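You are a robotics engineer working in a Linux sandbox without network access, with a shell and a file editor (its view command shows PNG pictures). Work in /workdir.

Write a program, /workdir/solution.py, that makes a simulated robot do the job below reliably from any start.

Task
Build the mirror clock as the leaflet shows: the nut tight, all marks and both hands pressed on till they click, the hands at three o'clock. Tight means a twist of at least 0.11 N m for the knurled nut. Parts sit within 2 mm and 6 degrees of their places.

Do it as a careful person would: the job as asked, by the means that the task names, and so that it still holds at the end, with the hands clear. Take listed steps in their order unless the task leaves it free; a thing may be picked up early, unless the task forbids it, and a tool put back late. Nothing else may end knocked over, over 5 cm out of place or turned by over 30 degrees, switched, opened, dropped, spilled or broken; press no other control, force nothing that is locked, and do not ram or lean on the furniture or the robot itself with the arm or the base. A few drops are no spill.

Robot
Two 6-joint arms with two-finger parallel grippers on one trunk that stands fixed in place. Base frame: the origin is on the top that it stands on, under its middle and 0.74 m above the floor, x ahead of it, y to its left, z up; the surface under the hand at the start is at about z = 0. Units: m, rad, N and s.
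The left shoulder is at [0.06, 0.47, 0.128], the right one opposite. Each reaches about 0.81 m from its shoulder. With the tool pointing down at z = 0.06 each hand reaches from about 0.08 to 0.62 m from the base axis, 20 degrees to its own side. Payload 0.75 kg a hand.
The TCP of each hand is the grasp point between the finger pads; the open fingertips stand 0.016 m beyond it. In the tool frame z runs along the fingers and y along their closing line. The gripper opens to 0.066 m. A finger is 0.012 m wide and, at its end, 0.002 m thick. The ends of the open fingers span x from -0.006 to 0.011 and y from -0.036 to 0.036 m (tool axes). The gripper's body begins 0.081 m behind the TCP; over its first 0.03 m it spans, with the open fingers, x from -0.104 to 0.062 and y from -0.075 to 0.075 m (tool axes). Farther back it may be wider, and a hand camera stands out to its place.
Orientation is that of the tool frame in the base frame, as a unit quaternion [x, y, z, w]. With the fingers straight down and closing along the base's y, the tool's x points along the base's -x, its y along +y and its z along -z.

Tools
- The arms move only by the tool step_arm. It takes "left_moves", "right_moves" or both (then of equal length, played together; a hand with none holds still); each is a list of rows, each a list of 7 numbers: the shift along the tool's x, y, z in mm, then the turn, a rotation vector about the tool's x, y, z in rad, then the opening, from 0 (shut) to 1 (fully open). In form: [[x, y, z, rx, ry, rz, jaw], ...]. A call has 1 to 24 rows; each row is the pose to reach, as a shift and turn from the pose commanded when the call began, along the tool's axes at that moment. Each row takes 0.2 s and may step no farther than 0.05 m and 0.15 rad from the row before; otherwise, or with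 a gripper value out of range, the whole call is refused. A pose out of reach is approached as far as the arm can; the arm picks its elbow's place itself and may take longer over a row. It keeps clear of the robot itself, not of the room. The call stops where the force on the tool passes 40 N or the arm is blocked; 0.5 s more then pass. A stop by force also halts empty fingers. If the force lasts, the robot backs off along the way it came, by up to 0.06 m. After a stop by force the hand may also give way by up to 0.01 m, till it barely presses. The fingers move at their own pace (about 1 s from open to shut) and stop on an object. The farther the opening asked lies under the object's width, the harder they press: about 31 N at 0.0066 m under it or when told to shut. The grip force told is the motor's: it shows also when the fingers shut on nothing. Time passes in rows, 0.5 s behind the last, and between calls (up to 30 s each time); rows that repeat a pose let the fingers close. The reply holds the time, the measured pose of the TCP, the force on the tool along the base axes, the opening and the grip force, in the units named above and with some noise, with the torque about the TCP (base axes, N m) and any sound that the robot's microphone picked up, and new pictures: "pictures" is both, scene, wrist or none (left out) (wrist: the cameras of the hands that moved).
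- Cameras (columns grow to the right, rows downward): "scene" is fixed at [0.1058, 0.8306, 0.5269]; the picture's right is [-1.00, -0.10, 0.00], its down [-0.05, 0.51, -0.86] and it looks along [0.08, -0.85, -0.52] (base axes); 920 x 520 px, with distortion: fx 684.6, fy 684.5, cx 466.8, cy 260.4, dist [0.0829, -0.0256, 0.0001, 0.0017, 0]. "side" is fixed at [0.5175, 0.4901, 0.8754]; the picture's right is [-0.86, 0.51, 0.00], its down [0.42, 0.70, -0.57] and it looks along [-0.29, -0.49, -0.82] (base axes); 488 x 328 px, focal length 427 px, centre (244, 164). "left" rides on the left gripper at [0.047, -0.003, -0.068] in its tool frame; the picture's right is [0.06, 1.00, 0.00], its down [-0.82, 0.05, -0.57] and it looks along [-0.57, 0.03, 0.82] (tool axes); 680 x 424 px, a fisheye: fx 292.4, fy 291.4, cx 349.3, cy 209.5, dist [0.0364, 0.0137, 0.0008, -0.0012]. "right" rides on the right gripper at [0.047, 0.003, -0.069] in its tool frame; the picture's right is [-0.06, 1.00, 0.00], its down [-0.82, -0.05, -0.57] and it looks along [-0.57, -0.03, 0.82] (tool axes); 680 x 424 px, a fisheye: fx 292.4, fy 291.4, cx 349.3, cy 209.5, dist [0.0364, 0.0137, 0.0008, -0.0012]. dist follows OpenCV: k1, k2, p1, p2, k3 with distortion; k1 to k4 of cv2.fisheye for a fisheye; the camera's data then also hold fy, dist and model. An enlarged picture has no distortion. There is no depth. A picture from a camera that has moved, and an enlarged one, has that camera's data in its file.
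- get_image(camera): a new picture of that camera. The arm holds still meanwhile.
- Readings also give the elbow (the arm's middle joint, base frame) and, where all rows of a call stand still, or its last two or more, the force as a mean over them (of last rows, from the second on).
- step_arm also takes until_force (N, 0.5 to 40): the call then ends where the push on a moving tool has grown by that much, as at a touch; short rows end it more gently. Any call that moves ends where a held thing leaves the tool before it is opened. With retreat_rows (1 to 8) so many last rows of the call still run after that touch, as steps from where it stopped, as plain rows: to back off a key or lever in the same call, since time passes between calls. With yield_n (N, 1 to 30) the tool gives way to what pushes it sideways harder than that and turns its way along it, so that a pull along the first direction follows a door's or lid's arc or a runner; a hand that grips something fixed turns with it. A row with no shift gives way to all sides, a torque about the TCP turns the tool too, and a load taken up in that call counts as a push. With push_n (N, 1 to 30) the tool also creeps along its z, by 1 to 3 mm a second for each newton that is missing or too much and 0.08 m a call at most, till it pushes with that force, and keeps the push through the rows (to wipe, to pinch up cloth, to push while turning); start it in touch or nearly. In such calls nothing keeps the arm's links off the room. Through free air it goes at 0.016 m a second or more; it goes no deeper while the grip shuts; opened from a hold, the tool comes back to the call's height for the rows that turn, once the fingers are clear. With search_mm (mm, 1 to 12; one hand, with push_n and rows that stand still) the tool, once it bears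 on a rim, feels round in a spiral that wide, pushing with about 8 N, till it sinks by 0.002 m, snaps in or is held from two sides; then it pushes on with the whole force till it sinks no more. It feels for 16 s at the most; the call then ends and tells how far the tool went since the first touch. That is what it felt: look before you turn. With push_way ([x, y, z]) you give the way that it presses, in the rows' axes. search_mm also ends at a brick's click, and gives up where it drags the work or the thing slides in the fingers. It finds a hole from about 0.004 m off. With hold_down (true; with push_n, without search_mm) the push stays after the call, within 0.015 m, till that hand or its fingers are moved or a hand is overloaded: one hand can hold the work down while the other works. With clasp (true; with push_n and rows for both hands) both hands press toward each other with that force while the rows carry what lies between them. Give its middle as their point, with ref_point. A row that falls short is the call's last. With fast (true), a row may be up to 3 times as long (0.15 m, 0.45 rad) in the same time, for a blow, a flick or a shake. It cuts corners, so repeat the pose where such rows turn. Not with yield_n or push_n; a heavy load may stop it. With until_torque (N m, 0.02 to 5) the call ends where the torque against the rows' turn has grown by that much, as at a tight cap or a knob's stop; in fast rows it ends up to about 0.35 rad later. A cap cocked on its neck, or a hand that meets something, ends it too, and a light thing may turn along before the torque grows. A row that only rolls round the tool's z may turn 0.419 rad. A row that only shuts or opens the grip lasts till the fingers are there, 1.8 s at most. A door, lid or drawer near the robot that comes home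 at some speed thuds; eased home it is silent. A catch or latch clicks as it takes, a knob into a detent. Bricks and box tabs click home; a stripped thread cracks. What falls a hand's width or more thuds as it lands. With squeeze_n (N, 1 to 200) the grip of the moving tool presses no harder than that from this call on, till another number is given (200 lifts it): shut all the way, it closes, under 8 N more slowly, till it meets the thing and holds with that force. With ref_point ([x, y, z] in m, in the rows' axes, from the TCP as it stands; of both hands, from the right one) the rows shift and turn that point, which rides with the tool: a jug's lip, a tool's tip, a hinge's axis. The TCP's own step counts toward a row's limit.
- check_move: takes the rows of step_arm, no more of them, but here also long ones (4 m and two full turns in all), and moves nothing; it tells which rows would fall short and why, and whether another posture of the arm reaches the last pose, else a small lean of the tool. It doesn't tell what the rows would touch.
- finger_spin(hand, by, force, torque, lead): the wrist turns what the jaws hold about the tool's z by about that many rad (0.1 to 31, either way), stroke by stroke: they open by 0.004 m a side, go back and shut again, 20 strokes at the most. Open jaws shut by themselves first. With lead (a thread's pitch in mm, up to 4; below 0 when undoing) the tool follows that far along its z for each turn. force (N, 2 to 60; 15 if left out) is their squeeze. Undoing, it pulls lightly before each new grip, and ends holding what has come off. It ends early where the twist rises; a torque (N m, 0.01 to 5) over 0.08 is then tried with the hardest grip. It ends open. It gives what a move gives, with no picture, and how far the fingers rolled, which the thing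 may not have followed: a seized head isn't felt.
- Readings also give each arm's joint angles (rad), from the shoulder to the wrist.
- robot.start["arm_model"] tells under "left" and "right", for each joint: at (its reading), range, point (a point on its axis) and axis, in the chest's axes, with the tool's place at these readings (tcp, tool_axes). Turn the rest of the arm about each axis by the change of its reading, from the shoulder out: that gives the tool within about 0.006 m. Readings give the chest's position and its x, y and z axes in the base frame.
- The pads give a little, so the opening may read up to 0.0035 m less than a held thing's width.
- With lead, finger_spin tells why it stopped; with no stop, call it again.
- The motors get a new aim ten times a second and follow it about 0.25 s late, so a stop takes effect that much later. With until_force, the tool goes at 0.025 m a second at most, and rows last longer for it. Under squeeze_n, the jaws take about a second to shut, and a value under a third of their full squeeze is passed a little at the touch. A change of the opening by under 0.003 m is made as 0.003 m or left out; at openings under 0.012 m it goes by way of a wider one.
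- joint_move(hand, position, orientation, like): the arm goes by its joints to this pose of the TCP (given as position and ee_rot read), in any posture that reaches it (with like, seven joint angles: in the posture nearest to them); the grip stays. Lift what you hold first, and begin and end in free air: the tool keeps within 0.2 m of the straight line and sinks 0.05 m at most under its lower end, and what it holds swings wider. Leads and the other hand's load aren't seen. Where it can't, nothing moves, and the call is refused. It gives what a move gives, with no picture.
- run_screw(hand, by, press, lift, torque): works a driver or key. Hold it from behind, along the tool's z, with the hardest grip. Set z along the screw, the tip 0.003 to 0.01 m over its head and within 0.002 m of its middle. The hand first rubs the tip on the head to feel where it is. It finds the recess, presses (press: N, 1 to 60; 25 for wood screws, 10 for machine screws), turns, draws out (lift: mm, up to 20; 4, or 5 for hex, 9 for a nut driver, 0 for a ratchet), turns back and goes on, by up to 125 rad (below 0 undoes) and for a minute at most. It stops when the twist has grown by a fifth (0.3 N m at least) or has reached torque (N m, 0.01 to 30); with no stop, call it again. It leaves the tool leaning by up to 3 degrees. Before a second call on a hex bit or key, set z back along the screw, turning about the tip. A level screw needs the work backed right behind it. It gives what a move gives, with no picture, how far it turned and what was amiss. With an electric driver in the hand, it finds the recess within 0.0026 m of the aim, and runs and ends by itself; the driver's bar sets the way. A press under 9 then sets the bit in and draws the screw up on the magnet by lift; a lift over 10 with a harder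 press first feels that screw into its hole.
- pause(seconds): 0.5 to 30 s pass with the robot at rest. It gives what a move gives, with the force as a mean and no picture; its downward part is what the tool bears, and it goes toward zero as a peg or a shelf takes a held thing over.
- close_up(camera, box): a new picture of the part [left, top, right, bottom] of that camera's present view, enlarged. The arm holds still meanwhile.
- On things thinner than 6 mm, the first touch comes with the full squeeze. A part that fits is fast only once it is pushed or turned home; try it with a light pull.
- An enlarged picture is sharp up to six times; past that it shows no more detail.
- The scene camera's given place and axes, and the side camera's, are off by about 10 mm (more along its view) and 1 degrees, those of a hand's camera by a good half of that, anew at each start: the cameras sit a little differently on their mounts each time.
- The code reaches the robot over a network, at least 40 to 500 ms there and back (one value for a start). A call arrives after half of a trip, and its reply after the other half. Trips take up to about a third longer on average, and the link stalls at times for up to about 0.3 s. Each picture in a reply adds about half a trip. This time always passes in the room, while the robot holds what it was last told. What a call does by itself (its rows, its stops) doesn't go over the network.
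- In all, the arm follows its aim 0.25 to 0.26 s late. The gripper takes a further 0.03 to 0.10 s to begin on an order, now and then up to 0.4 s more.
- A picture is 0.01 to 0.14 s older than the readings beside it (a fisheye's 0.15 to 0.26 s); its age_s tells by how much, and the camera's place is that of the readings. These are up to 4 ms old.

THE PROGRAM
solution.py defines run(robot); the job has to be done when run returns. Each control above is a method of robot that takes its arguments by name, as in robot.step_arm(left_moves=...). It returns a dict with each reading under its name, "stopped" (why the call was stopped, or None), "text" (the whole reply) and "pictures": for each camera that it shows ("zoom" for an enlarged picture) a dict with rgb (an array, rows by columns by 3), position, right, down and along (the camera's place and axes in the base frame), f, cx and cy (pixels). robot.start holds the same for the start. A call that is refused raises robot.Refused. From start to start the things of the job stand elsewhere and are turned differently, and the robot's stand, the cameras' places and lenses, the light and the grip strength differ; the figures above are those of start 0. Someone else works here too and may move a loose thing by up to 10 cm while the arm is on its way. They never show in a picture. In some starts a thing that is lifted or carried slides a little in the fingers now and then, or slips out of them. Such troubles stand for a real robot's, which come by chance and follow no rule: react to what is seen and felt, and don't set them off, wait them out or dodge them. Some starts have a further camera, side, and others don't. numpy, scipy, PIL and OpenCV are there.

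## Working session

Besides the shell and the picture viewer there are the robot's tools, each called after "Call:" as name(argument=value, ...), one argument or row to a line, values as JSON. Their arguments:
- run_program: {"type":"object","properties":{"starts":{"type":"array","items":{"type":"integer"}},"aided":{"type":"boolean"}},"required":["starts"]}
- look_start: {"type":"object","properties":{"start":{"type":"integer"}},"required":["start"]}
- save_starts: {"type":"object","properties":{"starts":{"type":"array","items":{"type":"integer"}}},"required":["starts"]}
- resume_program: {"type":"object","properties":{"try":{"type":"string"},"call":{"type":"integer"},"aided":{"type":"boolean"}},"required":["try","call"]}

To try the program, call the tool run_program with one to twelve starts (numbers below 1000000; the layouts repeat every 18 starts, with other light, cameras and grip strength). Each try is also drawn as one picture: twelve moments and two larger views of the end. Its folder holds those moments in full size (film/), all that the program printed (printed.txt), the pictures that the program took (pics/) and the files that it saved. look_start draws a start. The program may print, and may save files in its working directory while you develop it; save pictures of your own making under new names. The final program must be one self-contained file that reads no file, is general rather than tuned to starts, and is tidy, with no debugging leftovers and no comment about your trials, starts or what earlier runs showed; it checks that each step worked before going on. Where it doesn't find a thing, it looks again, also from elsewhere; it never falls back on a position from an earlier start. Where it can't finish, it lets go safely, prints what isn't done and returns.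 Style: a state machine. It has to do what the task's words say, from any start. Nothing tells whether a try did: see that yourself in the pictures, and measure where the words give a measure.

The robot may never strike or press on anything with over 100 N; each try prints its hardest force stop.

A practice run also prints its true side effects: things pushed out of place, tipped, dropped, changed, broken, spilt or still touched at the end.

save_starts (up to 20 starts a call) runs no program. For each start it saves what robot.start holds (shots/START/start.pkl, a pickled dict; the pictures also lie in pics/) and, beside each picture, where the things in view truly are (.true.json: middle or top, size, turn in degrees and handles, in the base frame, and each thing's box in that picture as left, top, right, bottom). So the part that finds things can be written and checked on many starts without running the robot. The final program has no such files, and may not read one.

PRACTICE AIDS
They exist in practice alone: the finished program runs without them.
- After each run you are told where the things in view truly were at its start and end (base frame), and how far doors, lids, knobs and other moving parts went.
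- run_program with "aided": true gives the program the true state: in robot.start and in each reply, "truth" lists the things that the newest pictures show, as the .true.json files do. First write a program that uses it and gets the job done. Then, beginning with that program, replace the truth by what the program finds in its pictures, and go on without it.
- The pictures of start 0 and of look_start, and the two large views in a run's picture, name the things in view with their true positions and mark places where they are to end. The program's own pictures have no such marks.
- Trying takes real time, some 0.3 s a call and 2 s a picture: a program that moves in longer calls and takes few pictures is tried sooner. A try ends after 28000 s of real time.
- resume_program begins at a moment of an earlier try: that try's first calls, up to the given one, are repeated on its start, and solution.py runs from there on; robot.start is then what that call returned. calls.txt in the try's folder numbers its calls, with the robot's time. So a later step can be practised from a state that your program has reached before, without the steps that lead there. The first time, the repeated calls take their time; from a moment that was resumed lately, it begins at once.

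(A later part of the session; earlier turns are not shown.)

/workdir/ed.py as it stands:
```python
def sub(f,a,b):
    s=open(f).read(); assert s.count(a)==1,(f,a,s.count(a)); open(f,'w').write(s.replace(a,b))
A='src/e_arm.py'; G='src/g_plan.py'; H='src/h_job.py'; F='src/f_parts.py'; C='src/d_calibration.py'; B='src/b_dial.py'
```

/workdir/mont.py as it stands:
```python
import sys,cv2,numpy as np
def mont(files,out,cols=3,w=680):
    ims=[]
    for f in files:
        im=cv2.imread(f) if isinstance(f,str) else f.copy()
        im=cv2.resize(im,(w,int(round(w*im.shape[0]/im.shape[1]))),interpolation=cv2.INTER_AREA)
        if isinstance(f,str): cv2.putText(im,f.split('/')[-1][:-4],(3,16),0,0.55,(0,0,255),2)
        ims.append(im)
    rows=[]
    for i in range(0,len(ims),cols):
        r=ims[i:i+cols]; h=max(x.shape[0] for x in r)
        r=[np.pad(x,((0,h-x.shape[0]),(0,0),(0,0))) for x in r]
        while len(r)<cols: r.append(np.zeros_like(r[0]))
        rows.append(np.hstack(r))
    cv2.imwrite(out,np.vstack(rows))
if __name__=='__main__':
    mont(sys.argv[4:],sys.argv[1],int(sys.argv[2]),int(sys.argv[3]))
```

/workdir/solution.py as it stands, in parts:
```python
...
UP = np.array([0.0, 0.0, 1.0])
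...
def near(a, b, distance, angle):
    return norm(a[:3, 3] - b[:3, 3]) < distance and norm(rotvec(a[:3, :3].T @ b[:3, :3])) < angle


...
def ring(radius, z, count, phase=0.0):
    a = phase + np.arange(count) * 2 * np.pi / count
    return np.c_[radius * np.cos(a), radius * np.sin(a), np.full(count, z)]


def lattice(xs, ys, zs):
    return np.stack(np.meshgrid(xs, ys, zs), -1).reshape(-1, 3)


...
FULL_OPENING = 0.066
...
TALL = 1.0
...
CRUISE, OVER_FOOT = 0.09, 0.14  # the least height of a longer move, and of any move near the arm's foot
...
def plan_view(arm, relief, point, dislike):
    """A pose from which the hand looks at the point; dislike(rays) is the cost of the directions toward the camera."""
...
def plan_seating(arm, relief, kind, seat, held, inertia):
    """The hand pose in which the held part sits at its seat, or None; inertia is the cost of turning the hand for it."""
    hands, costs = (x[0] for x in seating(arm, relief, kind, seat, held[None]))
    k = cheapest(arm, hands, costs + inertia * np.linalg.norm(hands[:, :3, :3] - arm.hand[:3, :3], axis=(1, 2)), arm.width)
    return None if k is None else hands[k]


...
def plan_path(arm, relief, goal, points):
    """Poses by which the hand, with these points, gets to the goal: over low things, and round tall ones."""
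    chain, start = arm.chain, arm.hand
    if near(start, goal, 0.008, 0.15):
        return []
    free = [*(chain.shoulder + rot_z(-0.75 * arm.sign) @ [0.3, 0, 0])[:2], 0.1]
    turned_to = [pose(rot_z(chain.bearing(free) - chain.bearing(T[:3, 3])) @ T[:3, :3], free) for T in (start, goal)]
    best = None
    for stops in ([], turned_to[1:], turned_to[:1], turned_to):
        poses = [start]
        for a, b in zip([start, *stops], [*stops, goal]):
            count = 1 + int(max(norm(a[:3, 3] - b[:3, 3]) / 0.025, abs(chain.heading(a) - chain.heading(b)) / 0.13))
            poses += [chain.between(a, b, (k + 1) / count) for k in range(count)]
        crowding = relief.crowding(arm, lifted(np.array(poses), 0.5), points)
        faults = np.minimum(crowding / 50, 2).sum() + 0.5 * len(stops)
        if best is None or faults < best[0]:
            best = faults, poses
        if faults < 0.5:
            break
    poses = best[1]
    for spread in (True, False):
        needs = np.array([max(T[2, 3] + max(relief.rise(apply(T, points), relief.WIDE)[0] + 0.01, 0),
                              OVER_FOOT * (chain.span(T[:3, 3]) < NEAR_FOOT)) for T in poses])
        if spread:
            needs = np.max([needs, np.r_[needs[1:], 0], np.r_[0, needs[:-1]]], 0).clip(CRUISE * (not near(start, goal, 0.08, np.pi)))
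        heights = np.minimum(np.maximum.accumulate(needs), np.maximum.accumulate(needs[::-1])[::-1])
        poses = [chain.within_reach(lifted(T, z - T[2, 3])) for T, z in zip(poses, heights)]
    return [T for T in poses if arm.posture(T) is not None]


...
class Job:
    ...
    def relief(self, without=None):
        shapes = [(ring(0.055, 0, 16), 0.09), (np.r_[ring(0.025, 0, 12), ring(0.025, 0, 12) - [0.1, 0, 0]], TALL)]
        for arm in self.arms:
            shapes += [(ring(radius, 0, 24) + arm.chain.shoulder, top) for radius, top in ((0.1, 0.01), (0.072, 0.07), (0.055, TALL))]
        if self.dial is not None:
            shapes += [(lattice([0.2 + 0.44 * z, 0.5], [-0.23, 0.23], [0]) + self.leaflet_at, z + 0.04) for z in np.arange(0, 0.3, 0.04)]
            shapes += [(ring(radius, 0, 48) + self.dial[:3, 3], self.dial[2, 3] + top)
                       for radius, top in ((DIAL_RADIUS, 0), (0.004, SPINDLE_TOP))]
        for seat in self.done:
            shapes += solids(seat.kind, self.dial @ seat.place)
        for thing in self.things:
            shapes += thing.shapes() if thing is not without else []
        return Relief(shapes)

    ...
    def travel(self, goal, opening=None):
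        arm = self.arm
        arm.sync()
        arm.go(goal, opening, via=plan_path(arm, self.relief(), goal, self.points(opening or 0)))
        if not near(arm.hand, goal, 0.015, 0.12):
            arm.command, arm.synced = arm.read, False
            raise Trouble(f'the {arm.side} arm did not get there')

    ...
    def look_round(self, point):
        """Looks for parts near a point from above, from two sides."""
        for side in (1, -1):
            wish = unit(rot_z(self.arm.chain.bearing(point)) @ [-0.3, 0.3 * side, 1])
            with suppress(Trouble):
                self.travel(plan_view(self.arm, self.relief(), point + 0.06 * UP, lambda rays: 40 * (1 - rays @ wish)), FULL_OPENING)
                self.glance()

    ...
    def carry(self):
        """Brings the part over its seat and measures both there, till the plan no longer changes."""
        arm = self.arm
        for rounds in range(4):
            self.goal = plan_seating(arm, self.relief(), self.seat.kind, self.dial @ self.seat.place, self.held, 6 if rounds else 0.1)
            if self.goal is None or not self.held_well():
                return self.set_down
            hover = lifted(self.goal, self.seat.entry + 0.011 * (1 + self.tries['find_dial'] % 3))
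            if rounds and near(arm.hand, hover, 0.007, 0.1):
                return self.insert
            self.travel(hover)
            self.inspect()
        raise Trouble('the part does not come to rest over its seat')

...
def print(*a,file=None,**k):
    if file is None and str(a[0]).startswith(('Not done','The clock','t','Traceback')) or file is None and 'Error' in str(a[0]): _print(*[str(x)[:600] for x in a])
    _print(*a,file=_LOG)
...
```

```bash
cd /workdir; ls runs/041_start43/pics/*.png | sed -n 30,60p; sed -n 155,175p runs/041_start43/calls.txt | cut -c1-160; grep -n "class Fitter" -A75 src/f_parts.py
```

```text
runs/041_start43/pics/130_zoom.png
runs/041_start43/pics/133_right.png
runs/041_start43/pics/134_zoom.png
runs/041_start43/pics/146_right.png
runs/041_start43/pics/149_right.png
runs/041_start43/pics/153_right.png
runs/041_start43/pics/154_zoom.png
runs/041_start43/pics/157_right.png
runs/041_start43/pics/158_zoom.png
runs/041_start43/pics/162_right.png
runs/041_start43/pics/163_zoom.png
runs/041_start43/pics/176_right.png
runs/041_start43/pics/180_right.png
runs/041_start43/pics/183_right.png
runs/041_start43/pics/184_zoom.png
runs/041_start43/pics/187_right.png
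runs/041_start43/pics/188_zoom.png
runs/041_start43/pics/192_right.png
runs/041_start43/pics/193_zoom.png
runs/041_start43/pics/196_right.png
runs/041_start43/pics/197_zoom.png
runs/041_start43/pics/200_right.png
runs/041_start43/pics/201_zoom.png
runs/041_start43/pics/205_right.png
runs/041_start43/pics/206_zoom.png
runs/041_start43/pics/209_right.png
runs/041_start43/pics/210_zoom.png
runs/041_start43/pics/214_right.png
runs/041_start43/pics/215_zoom.png
runs/041_start43/pics/218_right.png
runs/041_start43/pics/219_zoom.png
155 269.3 s close_up
156 274.8 s step_arm
157 276.2 s pause
158 276.6 s get_image
159 277.2 s close_up
160 281.3 s step_arm
161 282.7 s pause
162 283.1 s get_image
163 283.7 s close_up
164 287.3 s step_arm
165 288.7 s pause
166 289.1 s get_image
167 289.7 s close_up
168 295.4 s step_arm
169 296.8 s pause
170 297.1 s get_image
171 297.8 s close_up
172 301.8 s step_arm
173 303.2 s pause
174 303.6 s get_image
175 304.3 s close_up
219:class Fitter:
220-    """Fits parts to the edges of one close picture. Poses are in the camera's frame."""
221-
222-    def __init__(self, picture, arm, dial):
223-        self.picture, self.mount, self.width = picture, arm.mount, arm.width
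224-        self.to_dial = inv(dial) @ arm.camera(picture)
225-        self.tones = tones(picture.rgb, 1.0)
226-        bins = np.clip((self.tones - [-1.6, -1.6, 2.0]) / [0.1, 0.1, 0.25], 0, [35, 43, 15]).astype(int)
227-        self.bins = np.ravel_multi_index(np.moveaxis(bins, -1, 0), (36, 44, 16))
228-
229-    def pixels(self, T, points):
230-        return self.picture.project(apply(T, points))
231-
232-    def faces_camera(self, kind, T):
233-        return T[:3, 2] @ unit(apply(T, 2 * kind.middle)) < -0.25
234-
235-    def behind_dial(self, T, points):
236-        eye, points = self.to_dial[:3, 3], apply(self.to_dial @ T, points)
237-        crossings = eye + (points - eye) * (eye[2] + 0.003) / (eye[2] - points[..., 2:])
238-        return (points[..., 2] < -0.01) & (np.linalg.norm(crossings[..., :2], axis=-1) < DIAL_RADIUS + 0.003)
239-
240-    def scale(self, kind, T):
241-        """Pixels per metre at the part."""
242-        return self.picture.f[0] / apply(T, kind.middle)[2]
243-
244-    def likeness(self, kind, T):
245-        """How much each pixel is coloured like the part rather than like what is round it, from 0 to 1."""
246-        body, inlay = np.zeros((2, *self.bins.shape), np.uint8)
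247-        for solid in kind.solids:
248-            cv2.fillConvexPoly(body, cv2.convexHull(np.round(self.pixels(T, solid)).astype(np.int32)), 1)
249-        for curve in (kind.inlays if self.faces_camera(kind, T) else []):
250-            cv2.fillPoly(inlay, [np.round(self.pixels(T, curve)).astype(np.int32)], 1)
251-        body[inlay > 0] = 0
252-        gap = 0.0006 * self.scale(kind, T)
253-        inside = cv2.distanceTransform(body, cv2.DIST_L2, 3) > gap
254-        outside = cv2.distanceTransform(1 - body, cv2.DIST_L2, 3)
255-        shares = []
256-        for region in (inside, (outside > gap) & (outside < 10 * gap)):
257-            counts = np.bincount(self.bins[region], minlength=36 * 44 * 16).reshape(36, 44, 16) / max(region.sum(), 1)
258-            shares.append(gaussian_filter(counts, (0.6, 0.6, 0.8)).ravel() + 1e-6)
259-        return (shares[0] / (shares[0] + shares[1])).astype(np.float32)[self.bins]
260-
261-    def outline(self, kind, T):
262-        """Visible points of the part's edges, their normals away from its colour, and whether the colour changes there."""
263-        curves = []
264-        for solid in kind.solids:
265-            pixels = self.pixels(T, solid).astype(np.float32)
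266-            order = cv2.convexHull(pixels, returnPoints=False)[:, 0]
267-            curves.append((solid[order], pixels[order], 1))
268-        hulls = [pixels for _, pixels, _ in curves]
269-        if self.faces_camera(kind, T):
270-            curves += [(curve, self.pixels(T, curve), -1) for curve in kind.inlays]
271-            curves += [(curve, self.pixels(T, curve), 0) for curve in kind.rims]
272-        spacing = 0.0009 * self.scale(kind, T)
273-        result = []
274-        for points, pixels, sense in curves:
275-            sides = np.roll(pixels, -1, 0) - pixels
276-            ends = np.r_[0, np.cumsum(np.linalg.norm(sides, axis=1))]
277-            along = np.interp(np.arange(spacing / 2, ends[-1], spacing), ends, np.arange(len(ends)))
278-            k, share = along.astype(int) % len(points), along[:, None] % 1
279-            here = pixels[k] + share * sides[k]
280-            normals = unit(sides[k])[:, ::-1] * [1, -1]
281-            normals *= (sense or 1) * np.sign(((here - pixels.mean(0)) * normals).sum(1))[:, None]
282-            free = np.array([sense < 1 or all(hull is pixels or cv2.pointPolygonTest(hull, tuple(map(float, u)), True) < -2
283-                                              for hull in hulls) for u in here], bool)
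284-            spots = points[k] + share * (np.roll(points, -1, 0) - points)[k]
285-            result.append(np.c_[spots, normals, np.full(len(k), abs(sense))][free])
286-        result = np.concatenate(result)
287-        shown = self.picture.inside(self.pixels(T, result[:, :3]), 4) & ~self.behind_dial(T, result[:, :3])
288-        shown &= ~behind_fingers(apply(self.mount @ T, result[:, :3]), self.mount[:3, 3], self.width)
289-        return result[shown, :3], result[shown, 3:5], result[shown, 5] > 0
290-
291-    def edges(self, likeness, pixels, normals, coloured, reach):
292-        """For each point, how far along its normal the best edge lies, and how strong that edge is."""
293-        steps = np.arange(-int(reach) - 3, int(reach) + 4)
294-        line = pixels[:, None] + steps[:, None] * normals[:, None]
```

```bash
cd /workdir; d=runs/041_start43/pics; python3 mont.py /tmp/m.png 4 420 $d/153_right.png $d/154_zoom.png $d/157_right.png $d/158_zoom.png $d/162_right.png $d/163_zoom.png $d/176_right.png $d/184_zoom.png; sed -n 294,364p src/f_parts.py; grep -v '^  \[' runs/041_start43/log.txt | sed -n 1,70p | cut -c1-200
```

```text
        line = pixels[:, None] + steps[:, None] * normals[:, None]

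        def change(values):
            return values[:, :-4] + values[:, 1:-3] - values[:, 3:-1] - values[:, 4:]
        contrast = np.linalg.norm(change(sample(self.tones, line)) * [1, 1, 0.7], axis=-1) / 2
        contrast = contrast / (contrast + 0.2)
        fall = change(sample(likeness, line)) / 2
        strength = np.where(coloured[:, None], contrast * np.clip(0.3 + fall, 0.05, 1), 0.7 * contrast)
        k = 1 + np.argmax((strength * np.exp(-0.4 * (steps[2:-2] / reach) ** 2))[:, 1:-1], 1)
        before, best, after = (strength[np.arange(len(k)), k + d] for d in (-1, 0, 1))
        return steps[2:-2][k] + np.clip(0.5 * (before - after) / np.minimum(before + after - 2 * best, -1e-6), -1, 1), best

    def refine(self, kind, T, leash, reaches=(0.002, 0.0012, 0.0007, 0.0004)):
        """The part's pose near T, and the share of its edges that the picture bears out."""
        for reach in reaches:
            points, normals, coloured = self.outline(kind, T)
            if len(points) < 20 or self.behind_dial(T, kind.middle):
                return T, 0.0
            scale, pixels = self.scale(kind, T), self.pixels(T, points)
            shift, strength = self.edges(self.likeness(kind, T), pixels, normals, coloured, max(3.0, reach * scale))
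            seen, weight = pixels + shift[:, None] * normals, np.minimum(strength / 0.3, 1) / (0.25 * reach * scale)

            def moved(x):
                return T @ pose(p=kind.middle) @ twist(x * SMALL) @ pose(p=-kind.middle)
            x = fit(lambda x: ((self.pixels(moved(x), points) - seen) * normals).sum(1) * weight,
                    lambda x: np.r_[leash(moved(x)), x / 20], np.zeros(6), 2)[0]
            T = moved(x)
        miss = ((self.pixels(T, points) - seen) * normals).sum(1) / scale
        return T, float(np.mean(np.minimum(strength / 0.25, 1) * np.exp(-0.5 * (miss / (0.0004 if kind is NUT else 0.00022)) ** 2)))

    def shows_mirror(self, kind, T):
        """Whether the top of a mark at that pose has a patch in its middle that is not of the mark's colour."""
        def tint(radii):
            points = np.concatenate([ring(radius, kind.height, 16) for radius in radii])
            return sample(self.tones, self.pixels(T, points))[:, :2]
        body = np.median(tint((0.0082, 0.009)), 0)
        return np.percentile(np.linalg.norm(tint((0.001, 0.002, 0.003, 0.0036)) - body, axis=1), 70) > 0.3 * norm(body)


def flipped(kind, T):
    return T @ pose(p=kind.middle) @ pose(rot_x(np.pi)) @ pose(p=-kind.middle)


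def foot_of(kind, T):
    return float(apply(T, kind.corners)[:, 2].min())


def recognise(fitter, camera, blob, levels):
    """The kind and the pose in the base frame that explain a blob best, and how well; the part rests on one of the levels."""
    best = None, None, 0.0
    for kind in blob.kinds:
        def rests(T):
            return np.array([min(foot_of(kind, camera @ T) - levels, key=abs) / 0.001])

        def keeps(axis, give):
            return lambda T: np.r_[rests(T), np.cross(T[:3, 2], axis) / give]
        for guess, level in guess_hand(kind, blob, camera, levels) if kind.is_hand else guess_poses(kind, blob, camera):
            if kind.is_mark and guess[:3, 2] @ guess[:3, 3] > 0:
                guess = flipped(kind, guess)
            T, _ = fitter.refine(kind, guess, keeps(guess[:3, 2], 0.003 if level else 0.05), (0.0035, 0.002, 0.0012))
            if kind.is_mark and not fitter.shows_mirror(kind, T):
                T = flipped(kind, T)
            T, score = fitter.refine(kind, T, keeps(guess[:3, 2], 0.003 if level else 1), (0.001, 0.0007, 0.0004))
            score -= 0.08 * (not level) + 0.03 * max(abs(rests(T)[0]) - 2.5, 0)
            if kind is NUT and tilt_of(camera @ T) > np.pi / 2:
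                T = flipped(kind, T)
            if score > best[2]:
                best = kind, camera @ T, score
            if kind.is_hand and score > 0.8:
                break
    return best
== calibrate l  t0 call0 w0
cal max 3.1 views [5, 5] dial [260.3, -13.9, 36.0] t0.0 y-0.5 [0.3, 0.5, -6.7, 25.6, -25.6, -27.2, 3.5] [2.4, 0.3, -0.0, -38.1, 13.6, -28.9, -1.3]
== survey l  t60 call32 w156
glance r1[290,-195] r1[136,159] g1[155,-222] g1[209,212] y2[235,-265] y2[227,160] w1[304,177] things 7
glance r1[195,317] o1[328,343] g1[207,209] g1[158,241] y2[226,157] y2[20,128] w1[303,176] things 11
glance r1[196,313] r1[136,153] o1[330,343] g1[159,237] y2[21,129] w1[304,174] things 11
glance r1[137,152] r1[195,313] o1[329,344] g1[210,206] y2[225,154] w1[303,174] things 11
glance r1[135,162] r1[291,-190] r1[119,-265] g1[161,245] g1[210,214] g1[155,-218] y2[23,117] y2[227,162] y1[387,-214] w1[291,184] things 13
glance r1[290,-188] r1[118,-263] g1[153,-215] g1[223,-308] y2[372,-197] y2[313,-316] y2[234,-259] things 16
glance r1[119,-263] g1[224,-304] g1[154,-213] y1[389,-215] y2[313,-316] y2[235,-255] y2[128,-361] things 17
glance r1[288,-184] r1[118,-263] g1[223,-303] y1[388,-215] y2[233,-255] y2[313,-315] y2[127,-362] things 17
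== choose r  t107 call57 w255
  no grasp
  grasp r c0.3 [118.1, -263.0, 14.0] t5.7 y90.0 head0.27 w0.02 held [-1.2, 0.0, -7.9] t5.7 y-90.0
== look r red mark at 12 t107 call58 w256 at [118.1, -263.4, 14.0]
glance r1[120,-264] g1[158,-214] g1[228,-307] y2[208,91] y2[366,-194] y2[313,-318] things 18
recognise red mark s0.80 [125.0, -264.1, 8.0] t39.0 y52.3
== pick r red mark at 12 t113 call63 w271
  grasp r c17.8 [117.9, -263.7, 16.3] t25.0 y146.7 head1.26 w0.02 held [-4.4, 0.0, -10.1] t21.4 y-90.0
measure red mark s0.90 [124.9, -265.2, 7.3] t39.1 y52.2 guess-off [-1.2, -0.3, -0.5, -4.7, 3.9, 1.2]
  grasp r c17.5 [117.8, -264.8, 15.6] t24.8 y146.6 head1.26 w0.02 held [-4.4, 0.0, -10.0] t21.7 y-90.0
   settled off [-0.6, 0.8, 0.3, 0.5, -0.2, 1.9]
   settled off [-1.0, -0.0, 0.4, 5.8, 4.2, -1.5]
drawn [117.3, -265.0, 15.2] t24.7 y146.7
   settled off [-1.3, -1.3, -1.3, -4.9, 4.6, -1.4]
   bear 2.5 off [-1.8, -1.3, 0.1, -4.6, 6.7, -3.1]
   bear 2.5 off [-1.7, -1.4, 0.1, -4.2, 6.8, -5.0]
   bear 0 off [0.4, 1.2, 0.6, 4.3, -3.6, 0.7]
   settled off [0.9, -0.9, 0.9, 1.4, 7.8, -2.7]
   settled off [-0.5, 1.4, 0.4, -0.6, 1.8, -2.7]
STAGED red mark 0.1308 -45.2316 -31.6485
glance r1[353,-105] y2[313,-317] w1[299,178] things 18
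glance r1[350,-100] r1[286,-189] g1[150,-216] w1[299,178] things 18
NEAR 1
== choose r red mark at 12 t180 call99 w410
  grasp l c100.9 [353.4, -106.1, 14.3] t22.9 y90.0 head2.67 w0.02 held [4.7, 0.0, -7.1] t22.9 y-90.0
  grasp r c34.4 [355.2, -106.4, 14.0] t5.7 y135.7 head1.48 w0.028297673029866785 held [1.8, -0.0, -8.2] t5.7 y-135.7
== look r red mark at 12 t180 call99 w410 at [353.4, -104.6, 14.0]
glance r1[345,-98] r1[283,-190] things 18
recognise red mark s0.81 [348.0, -103.3, 9.5] t0.2 y10.1
== pick r red mark at 12 t184 call103 w424
  grasp r c49.3 [351.9, -107.3, 17.5] t5.7 y134.4 head1.45 w0.027851071159276153 held [4.7, 0.0, -8.5] t5.9 y-124.3
measure red mark s0.90 [347.6, -102.6, 8.5] t0.7 y9.8 guess-off [-0.2, 0.8, -1.0, -7.5, -3.1, -5.8]
  grasp r c50.1 [351.2, -106.1, 16.6] t11.5 y134.6 head1.45 w0.02791646018706908 held [3.4, 0.1, -8.9] t12.1 y-124.8
   settled off [-0.9, -1.0, -1.7, 23.2, -5.6, -1.2]
   settled off [0.2, -1.4, -0.8, -12.7, -3.8, 0.2]
!! pick Trouble('the fingers did not close on the part')
red mark at 12, pick: the fingers did not close on the part
== recover r red mark at 12 t200 call112 w453
glance y2[313,-317] w1[299,177] things 18
glance r1[347,-100] g1[204,219] w1[300,177] things 18
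== choose r red mark at 12 t213 call120 w485
  grasp l c116.1 [347.9, -104.0, 16.8] t22.9 y-80.2 head-0.29 w0.02 held [-4.5, 0.0, -7.1] t22.3 y90.0
  grasp r c65.1 [351.2, -106.1, 16.6] t11.5 y134.6 head1.45 w0.02791646018706908 held [3.4, 0.1, -8.9] t12.1 y-124.8
== look r red mark at 12 t213 call120 w485 at [347.6, -102.5, 16.5]
glance r1[345,-97] r1[283,-190] things 18
recognise red mark s0.62 [350.8, -107.8, 15.5] t35.7 y31.0
glance r1[348,-99] w1[301,98] things 19
recognise red mark s0.92 [343.2, -97.6, 8.6] t0.1 y42.2
== pick r red mark at 12 t223 call128 w513
  grasp r c96.8 [342.9, -97.3, 16.6] t5.7 y132.2 head1.39 w0.02 held [-1.2, 0.0, -7.9] t5.7 y-90.0
measure red mark s0.80 [342.8, -99.0, 10.2] t1.0 y42.3 guess-off [-1.2, -0.8, 1.5, 5.4, 14.6, 2.0]
  grasp r c93.6 [342.2, -98.0, 18.3] t17.2 y132.1 head1.38 w0.02 held [-3.5, -0.0, -7.5] t16.8 y-90.0
   settled off [2.8, -0.6, 5.8, 30.5, -15.3, -1.9]
!! pick Trouble('the fingers do not get down round the part')
red mark at 12, pick: the fingers do not get down round the part
== recover r red mark at 12 t242 call139 w557
glance y2[313,-317] w1[299,177] things 19
glance r1[347,-100] g1[204,219] w1[299,178] things 19
== choose r red mark at 12 t256 call147 w595
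```

View /tmp/m.png

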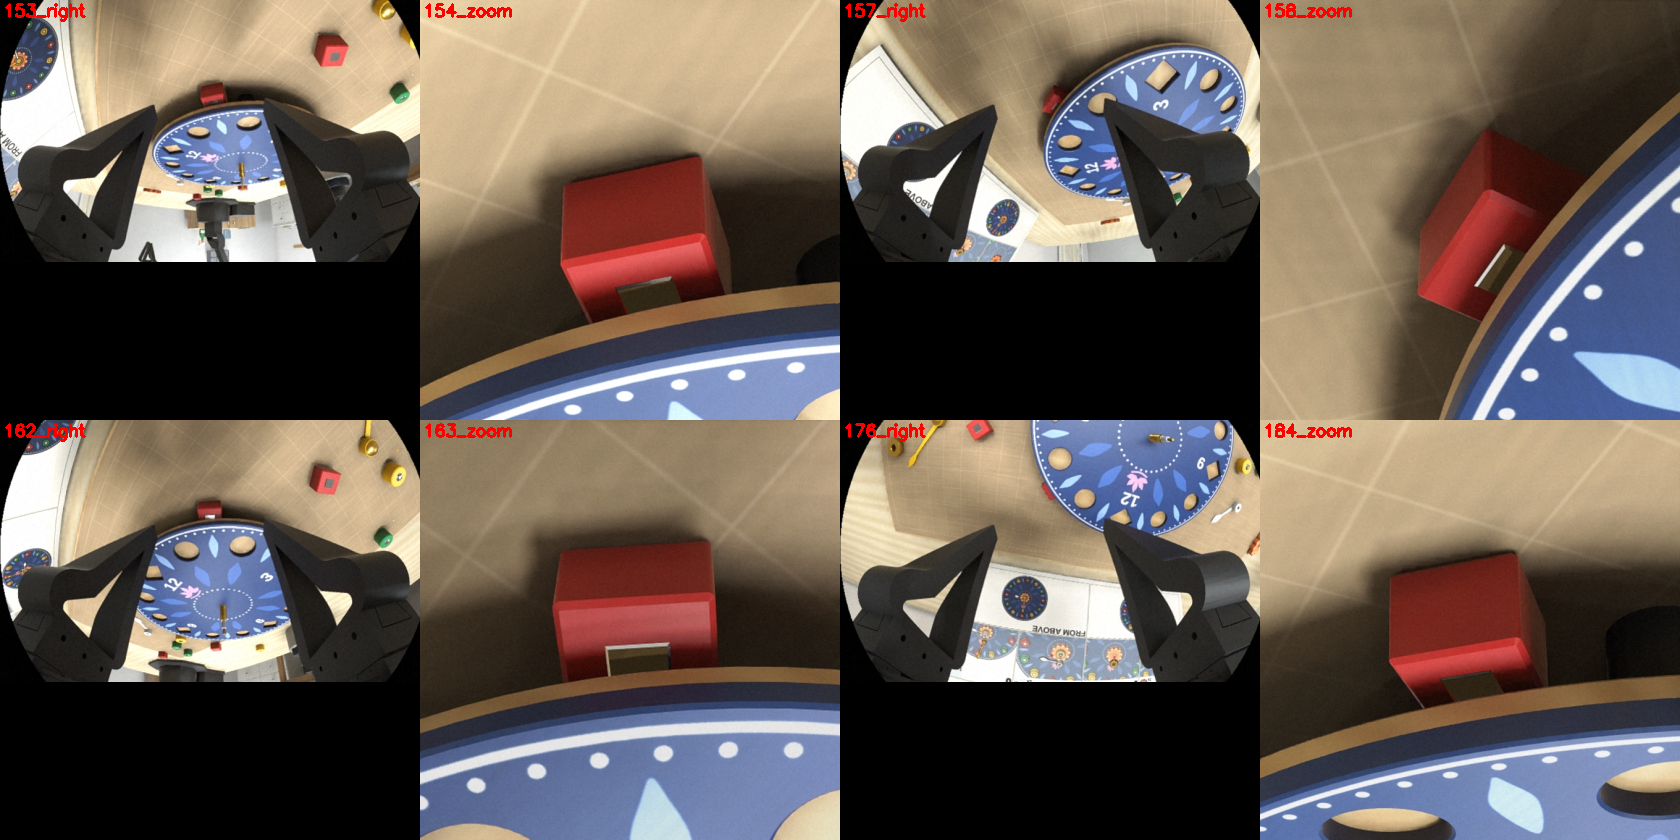

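```bash
cd /workdir; cat src/[a-y]_*.py > solution.py; cp solution.py my/final_042.py; python3 -c "import ast;ast.parse(open('solution.py').read());print('ok')"; awk 'length>132{print FILENAME": "FNR": "length}' src/*.py; python3 -m pyflakes solution.py 2>&1 | head; grep -n -i -E "trial|debug|start [0-9]|layout|open\(|pickle|truth|earlier run" solution.py; grep -n "print" solution.py; head -40 solution.py; diff my/final_037.py solution.py | grep -c '^[<>]'; cat src/e_arm.py
```

```text
ok
src/g_plan.py: 217: 133
src/h_job.py: 93: 134
src/h_job.py: 95: 137
src/h_job.py: 386: 133
src/h_job.py: 477: 134
python3.13: No module named pyflakes
238:    """Small pictures of the printed leaves, each with a mask of its surroundings and its corner on the face."""
1500:                print(f'{self.seat.name if self.seat else "start"}, {state.__name__}: {trouble}')
1505:        print('Not done: ' + ', '.join(left) if left else 'The clock is built.')
"""Builds the mirror clock: twelve marks, the rosette, the nut and both hands, in the leaflet's order.

The hand cameras are first calibrated on the dial. Each part is then found, measured, taken, measured again in the
fingers over its seat, put in and checked by its click, its torque or by sight. `Job`, at the end, is the state machine.
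"""
import re
from collections import Counter
from contextlib import contextmanager, suppress

import cv2
import numpy as np
from scipy.ndimage import gaussian_filter
from scipy.spatial.transform import Rotation

# ---------------------------------------------------------------- geometry

UP = np.array([0.0, 0.0, 1.0])
DOWN = np.diag([-1.0, 1.0, -1.0])
SMALL = np.repeat([0.001, 0.01], 3)  # a twist's natural units


def rot(vector):
    return cv2.Rodrigues(np.asarray(vector, float).reshape(3, 1))[0]


def rotvec(matrix):
    return Rotation.from_matrix(matrix).as_rotvec()


def rot_x(a):
    return rot([a, 0, 0])


def rot_y(a):
    return rot([0, a, 0])


def rot_z(a):
    return rot([0, 0, a])

113


# ---------------------------------------------------------------- moving an arm

FULL_OPENING = 0.066
ROW_SHIFT, ROW_TURN = 0.045, 0.14
NEAR_FOOT, NEAR_TRUNK = 0.245, 0.15  # within these, the robot may hold the hand off the arm's foot or the trunk
STIFFNESS = np.array([100, 265, 227, 20, 37, 20])  # of the joints, N m per rad


class Trouble(Exception):
    """A step did not work."""


class Arm:
    """One arm. Poses are true poses of the hand frame, except `read` and `command`, which are in the robot's terms."""

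    def __init__(self, robot, side):
        self.robot, self.side = robot, side
        self.sign = 1 if side == 'left' else -1
        self.chain = Chain(robot.start, side)
        self.errors = np.zeros(7)
        self.clicked = self.synced = False
        self.take(robot.start)
        self.command, self.opening = self.read, self.width
        self.mounts_read = []
        self.mount = self.seen_mount = self.nominal_mount = inv(self.read) @ Picture(robot.start['pictures'][side]).read
        self.mount_spread = np.diag(np.repeat([0.006, 0.007], 3) ** 2)
        self.learnt = np.zeros((3, 6))

    def take(self, reply):
        def value(name):
            return np.array(reply[f'{self.side}_{name}'], float)
        self.read = pose(Rotation.from_quat(value('ee_rot')).as_matrix(), value('position')) @ HAND
        self.q = value('joint angles')[JOINTS]
        self.width, self.stopped = float(value('width')), reply.get('stopped')
        for sound in re.findall('snap|pop', str(reply.get('heard'))):  # a part snaps home, and pops when it comes out again
            self.clicked = sound == 'snap'
        self.fell_short = 'out of reach' in reply.get('text', '')
        self.picture = None

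    def find_mount(self):
        """Finds how the camera truly sits on the hand, where the open fingers show well enough."""
        self.sync()
        if self.width < FULL_OPENING - 0.002:
            self.grip(FULL_OPENING)
        picture = self.photo()
        found = fit_mount(picture, self.nominal_mount, self.width)
        if found is not None:
            self.seen_mount, self.mount_spread = found
            self.mount = self.seen_mount

    def joint_errors(self, q, errors):
        span = np.linalg.norm(self.chain.forward(q)[..., :2, 3] - self.chain.shoulder[:2], axis=-1)
        return errors[:6] + errors[6] * (span - 0.4)[..., None] * np.eye(6)[1]

    def correction(self, q, errors):
        """The move that takes a pose as read, in posture q, to the true pose."""
        return self.chain.forward(q + self.joint_errors(q, errors)) @ np.linalg.inv(self.chain.forward(q))

    @property
    def hand(self):
        return self.correction(self.q, self.errors) @ self.read

    def camera(self, picture):
        """The true pose of the camera for a picture just taken."""
        return self.correction(self.q, self.errors) @ picture.read @ inv(self.nominal_mount) @ self.mount

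    def posture(self, goal):
        """The joint readings at which the hand truly is at the goal, or None where it cannot be."""
        q = self.chain.solve(goal)
        if q is None:
            return None
        q = q - self.joint_errors(q, self.errors)
        return q if (q > self.chain.range[:, 0] + 0.05).all() and (q < self.chain.range[:, 1] - 0.05).all() else None

    def can_take(self, goals, opening):
        """Whether the hand can come down from above through these poses. Near its own body, the robot is asked."""
        postures = [self.posture(T) for T in (lifted(goals[0], 0.03), *goals)]
        if any(q is None for q in postures):
            return False
        if self.chain.span(goals[-1][:3, 3]) > NEAR_FOOT and norm(goals[-1][:2, 3]) > NEAR_TRUNK:
            return True
        last = [self.chain.forward(q - self.lag(q, np.zeros(6))) for q in postures]
        top = lifted(last[0], 0.1)
        raised = lifted(self.command, max(top[2, 3] - self.command[2, 3], 0))
        first = [self.chain.between(raised, top, share) for share in np.linspace(0, 1, 7)]
        short = self.robot.check_move(**self.moves(first + last, opening)).get(f'{self.side} hand would fall short', '')
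        return all(int(row) <= len(first) for row in re.findall(r'\d+', str(short).split('(')[0]))

    def moves(self, commands, opening):
        before = inv(self.command @ inv(HAND))
        return {self.side + '_moves': [[*map(float, untwist(before @ T @ inv(HAND)) * [1000, 1000, 1000, 1, 1, 1]),
                                        float(min(opening / FULL_OPENING, 1))] for T in commands]}

    def play(self, commands, opening=None, **options):
        """Sends poses, given in the robot's terms, as rows."""
        self.opening = self.opening if opening is None else opening
        for first in range(0, len(commands), 24):
            part = commands[first:first + 24]
            self.take(self.robot.step_arm(**self.moves(part, self.opening), **options))
            self.command = part[-1]
            self.synced &= not (self.stopped or self.fell_short)
            if self.stopped or (self.fell_short and not near(self.read, self.command, 0.015, 0.06)):
                self.command = self.read
                if self.stopped and 'until_torque' in options:
                    return
                raise Trouble(f'the {self.side} arm was stopped ({self.stopped or "out of reach"})')

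    def sync(self):
        """Makes the command known again, as it is not at the start or after a stop."""
        if not self.synced:
            command = self.chain.forward(self.q - self.lag(self.q, np.zeros(6)))
            tool = command @ inv(HAND)
            self.take(self.robot.joint_move(hand=self.side, position=tool[:3, 3].tolist(),
                                            orientation=Rotation.from_matrix(tool[:3, :3]).as_quat().tolist(),
                                            like=np.insert(self.q, 2, 0.0).tolist()))
            self.command, self.synced = command, True

    def grip(self, opening):
        self.play([self.command], opening)

    def photo(self):
        """A picture from the hand's camera. As that lags, the arm rests first. Its place is the hand's finest reading."""
        if self.picture is None:
            self.take(self.robot.pause(seconds=0.5))
            self.picture = Picture(self.robot.get_image(camera=self.side)['pictures'][self.side])
            self.mounts_read.append(untwist(inv(self.read) @ self.picture.read))
            self.nominal_mount = twist(np.mean(self.mounts_read, 0))
            self.read = self.picture.read @ inv(self.nominal_mount)
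        return self.picture

    def zoom(self, point, half):
        """An enlarged picture of what lies within `half` of the point."""
        whole = self.photo()
        point = apply(inv(self.camera(whole)), point)
        reach = min(half * whole.f[0] / norm(point), whole.height / 2 - 2)
        middle = np.clip(whole.project(point), reach + 1, [whole.width - 1 - reach, whole.height - 1 - reach])
        box = [int(x) for x in (*(middle - reach), *(middle + reach))]
        return Picture(self.robot.close_up(camera=self.side, box=box)['pictures']['zoom'], whole)

    def way(self, first, last, shift=ROW_SHIFT):
        """Poses one row apart that lead from one command to another."""
        count = 1
        while True:
            poses = [first] + [self.chain.between(first, last, (k + 1) / count) for k in range(count)]
            steps = np.array([untwist(HAND @ inv(a) @ b @ inv(HAND)) for a, b in zip(poses, poses[1:])])
            need = max(np.linalg.norm(steps[:, :3], axis=1).max() / shift, np.linalg.norm(steps[:, 3:], axis=1).max() / ROW_TURN)
            if need <= 1:
                return poses[1:]
            count = max(count + 1, int(count * need))

    def lag(self, q, way):
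        """How far the joints end from their command in posture q, after a slow move in the given directions."""
        span = self.chain.span(self.chain.forward(q)[:3, 3])
        sag = np.array([0, 0.040 * span, 0.008, 0, 0.001, 0])
        friction = np.array([0.0042, 0.025 * span, 0.008, 0.002, 0.003, 0.0055])
        learnt = np.where(way > 0, self.learnt[0], np.where(way < 0, self.learnt[1], self.learnt[:2].mean(0)))
        return sag - way * friction + learnt

    def go(self, goal, opening=None, via=(), shift=ROW_SHIFT, **options):
        """Moves by way of the given poses to the goal, to within a few millimetres."""
        commands, before = [self.command], self.q
        for T in [*via, goal]:
            q = self.posture(T)
            if q is None:
                raise Trouble('a pose is out of reach')
            way = np.clip((q - before) / 0.03, -1, 1)
            commands += self.way(commands[-1], self.chain.forward(q - self.lag(q, 0.7 * way)), shift)
            before = q
        self.play(commands[1:], opening, **options)

    def rise(self, height, shift):
        poses = [self.chain.within_reach(lifted(self.hand, z)) for z in sorted({min(height, 0.03), height})]
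        if any(self.posture(T) is None for T in poses):
            self.play(self.way(self.command, self.chain.within_reach(lifted(self.command, height)), shift))
        else:
            self.go(poses[-1], via=poses[:-1], shift=shift)

    def step_joints(self, change, rows=2, **options):
        """A small move of the joints, with their friction allowed for."""
        way = np.sign(change) * (np.abs(change) > 0.0004)
        before, now = self.q, self.chain.solve(self.command, self.q)
        expected = self.lag(before + change, way)
        aim = before + change - expected
        aim = np.where(way * (aim - now) < np.abs(change) * np.abs(way), now + change, aim)
        aim = np.where((way == 0) & (np.arange(6) > 2), now, aim)
        poses = list(self.chain.forward(np.linspace(now, aim, rows + 1)[1:]))
        self.play(poses, **options)
        moved = way * (self.q - before) > 0.002
        for k, direction in enumerate((1, -1)):
            self.learnt[k] += 0.4 * (moved & (way == direction)) * np.clip(self.q - aim - expected, -0.006, 0.006)

    def miss(self, goal, hand=None):
        hand = self.hand if hand is None else hand
        return np.r_[goal[:3, 3] - hand[:3, 3], rotvec(goal[:3, :3] @ hand[:3, :3].T)]

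    def correct(self, miss, coarse, **options):
        """One correction. Unless it is coarse, the shoulder and waist stand still and the wrist leans a little."""
        J = self.chain.jacobian(self.q)[1]
        change = np.zeros(6)
        if coarse:
            change = np.linalg.solve(J, miss)
        else:
            free = [2, 3, 4, 5] if abs(miss[2]) > 0.001 else [3, 4, 5]
            weights = np.array([1, 1, 1, 0.003, 0.003, 0.1])
            change[free] = np.linalg.lstsq(weights[:, None] * J[:, free], weights * miss, rcond=None)[0]
        self.step_joints(change, rows=max(2, int(norm(miss[:3]) / 0.008) + 1), **options)

    def settle(self, goal, across, up, attempts=5):
        """Corrects till the hand is that near to the goal, across and in height."""
        for _ in range(attempts):
            miss = self.miss(goal)
            if norm(miss[:2]) < across and abs(miss[2]) < up and norm(miss[3:]) < 0.03:
                return
            self.correct(miss, norm(miss[:2]) > 0.004 or norm(miss[3:5]) > 0.025)

    def bear(self, goal, force, rows=3, **options):
        """Keeps the hand over the goal, at the height it has, and bears down with about that force."""
        q = self.posture(pose(goal[:3, :3], [*goal[:2, 3], self.hand[2, 3]]))
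        if q is None:
            raise Trouble('a pose is out of reach')
        give = -force * self.chain.jacobian(q)[1][2] / STIFFNESS
        aim = q + give - self.lag(q, np.sign(give) * (np.abs(give) > 0.001))
        now = self.chain.solve(self.command, self.q)
        self.play(list(self.chain.forward(np.linspace(now, aim, rows + 1)[1:])), **options)

    def touch_down(self, goal):
        """Lowers the hand till it, or what it holds, rests on something at about the goal."""
        self.settle(lifted(goal, 0.004), 0.003, 0.0015, 2)
        for _ in range(5):
            height = self.hand[2, 3]
            self.bear(goal, 2.5)
            if self.hand[2, 3] > height - 0.0005 and self.miss(goal)[2] > -0.002:
                break

    def wiggle(self, radius):
        """Circles the fingertips and rocks them about their axis, by the wrist alone."""
        q = self.chain.solve(self.command, self.q)
        turns = 0.9 * np.arange(10)
        sizes = (radius / 0.2 + 0.003) * np.array([0.5, *[1] * 8, 0])
        changes = sizes[:, None] * np.c_[np.zeros((10, 3)), np.cos(turns), np.sin(turns), 3 * np.sin(1.7 * turns)]
        self.play(list(self.chain.forward(q + changes)))

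    def roll(self, angle, step, **options):
        """Turns the hand about its axis by the last joint alone; counterclockwise is above 0."""
        q = self.chain.solve(self.command, self.q)
        angles = np.linspace(0, angle, int(abs(angle) / step) + 2)[1:] * np.sign(self.chain.axes[5, 2])
        self.play(list(self.chain.forward(q + angles[:, None] * np.eye(6)[5])), **options)

    def torque_after(self, angle):
        """Rolls the hand a little. Gives the torque that then stands against that, the joint's friction included."""
        self.roll(angle, 0.1)
        return -np.sign(angle) * np.mean([self.robot.pause(seconds=0.5)[self.side + '_torque'][2] for _ in range(4)])
```

```bash
cd /workdir; python3 - <<'EOF'
from ed import *
sub(G,"""            needs = np.max([needs, np.r_[needs[1:], 0], np.r_[0, needs[:-1]]], 0).clip(CRUISE * (not near(start, goal, 0.08, np.pi)))
""","""            needs = np.max([needs, np.r_[needs[1:], 0], np.r_[0, needs[:-1]]], 0)
            needs = needs.clip(CRUISE * (not near(start, goal, 0.08, np.pi)))
""")
sub(H,"""            shapes += [(ring(radius, 0, 24) + arm.chain.shoulder, top) for radius, top in ((0.1, 0.01), (0.072, 0.07), (0.055, TALL))]
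""","""            shapes += [(ring(radius, 0, 24) + arm.chain.shoulder, top)
                       for radius, top in ((0.1, 0.01), (0.072, 0.07), (0.055, TALL))]
""")
sub(H,"""            shapes += [(lattice([0.2 + 0.44 * z, 0.5], [-0.23, 0.23], [0]) + self.leaflet_at, z + 0.04) for z in np.arange(0, 0.3, 0.04)]
""","""            shapes += [(lattice([0.2 + 0.44 * z, 0.5], [-0.23, 0.23], [0]) + self.leaflet_at, z + 0.04)
                       for z in np.arange(0, 0.3, 0.04)]
""")
sub(H,"""                self.travel(plan_view(self.arm, self.relief(), point + 0.06 * UP, lambda rays: 40 * (1 - rays @ wish)), FULL_OPENING)
""","""                view = plan_view(self.arm, self.relief(), point + 0.06 * UP, lambda rays: 40 * (1 - rays @ wish))
                self.travel(view, FULL_OPENING)
""")
sub(H,"""            self.goal = plan_seating(arm, self.relief(), self.seat.kind, self.dial @ self.seat.place, self.held, 6 if rounds else 0.1)
""","""            inertia = 6 if rounds else 0.1
            self.goal = plan_seating(arm, self.relief(), self.seat.kind, self.dial @ self.seat.place, self.held, inertia)
""")
EOF
cat src/[a-y]_*.py > solution.py; cp solution.py my/final_042.py; python3 -c "
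import importlib.util as u
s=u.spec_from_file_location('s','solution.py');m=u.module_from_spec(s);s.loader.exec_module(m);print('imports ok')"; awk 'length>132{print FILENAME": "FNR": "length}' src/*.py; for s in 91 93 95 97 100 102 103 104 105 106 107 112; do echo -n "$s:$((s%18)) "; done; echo
```

```text
imports ok
91:1 93:3 95:5 97:7 100:10 102:12 103:13 104:14 105:15 106:16 107:17 112:4 
```

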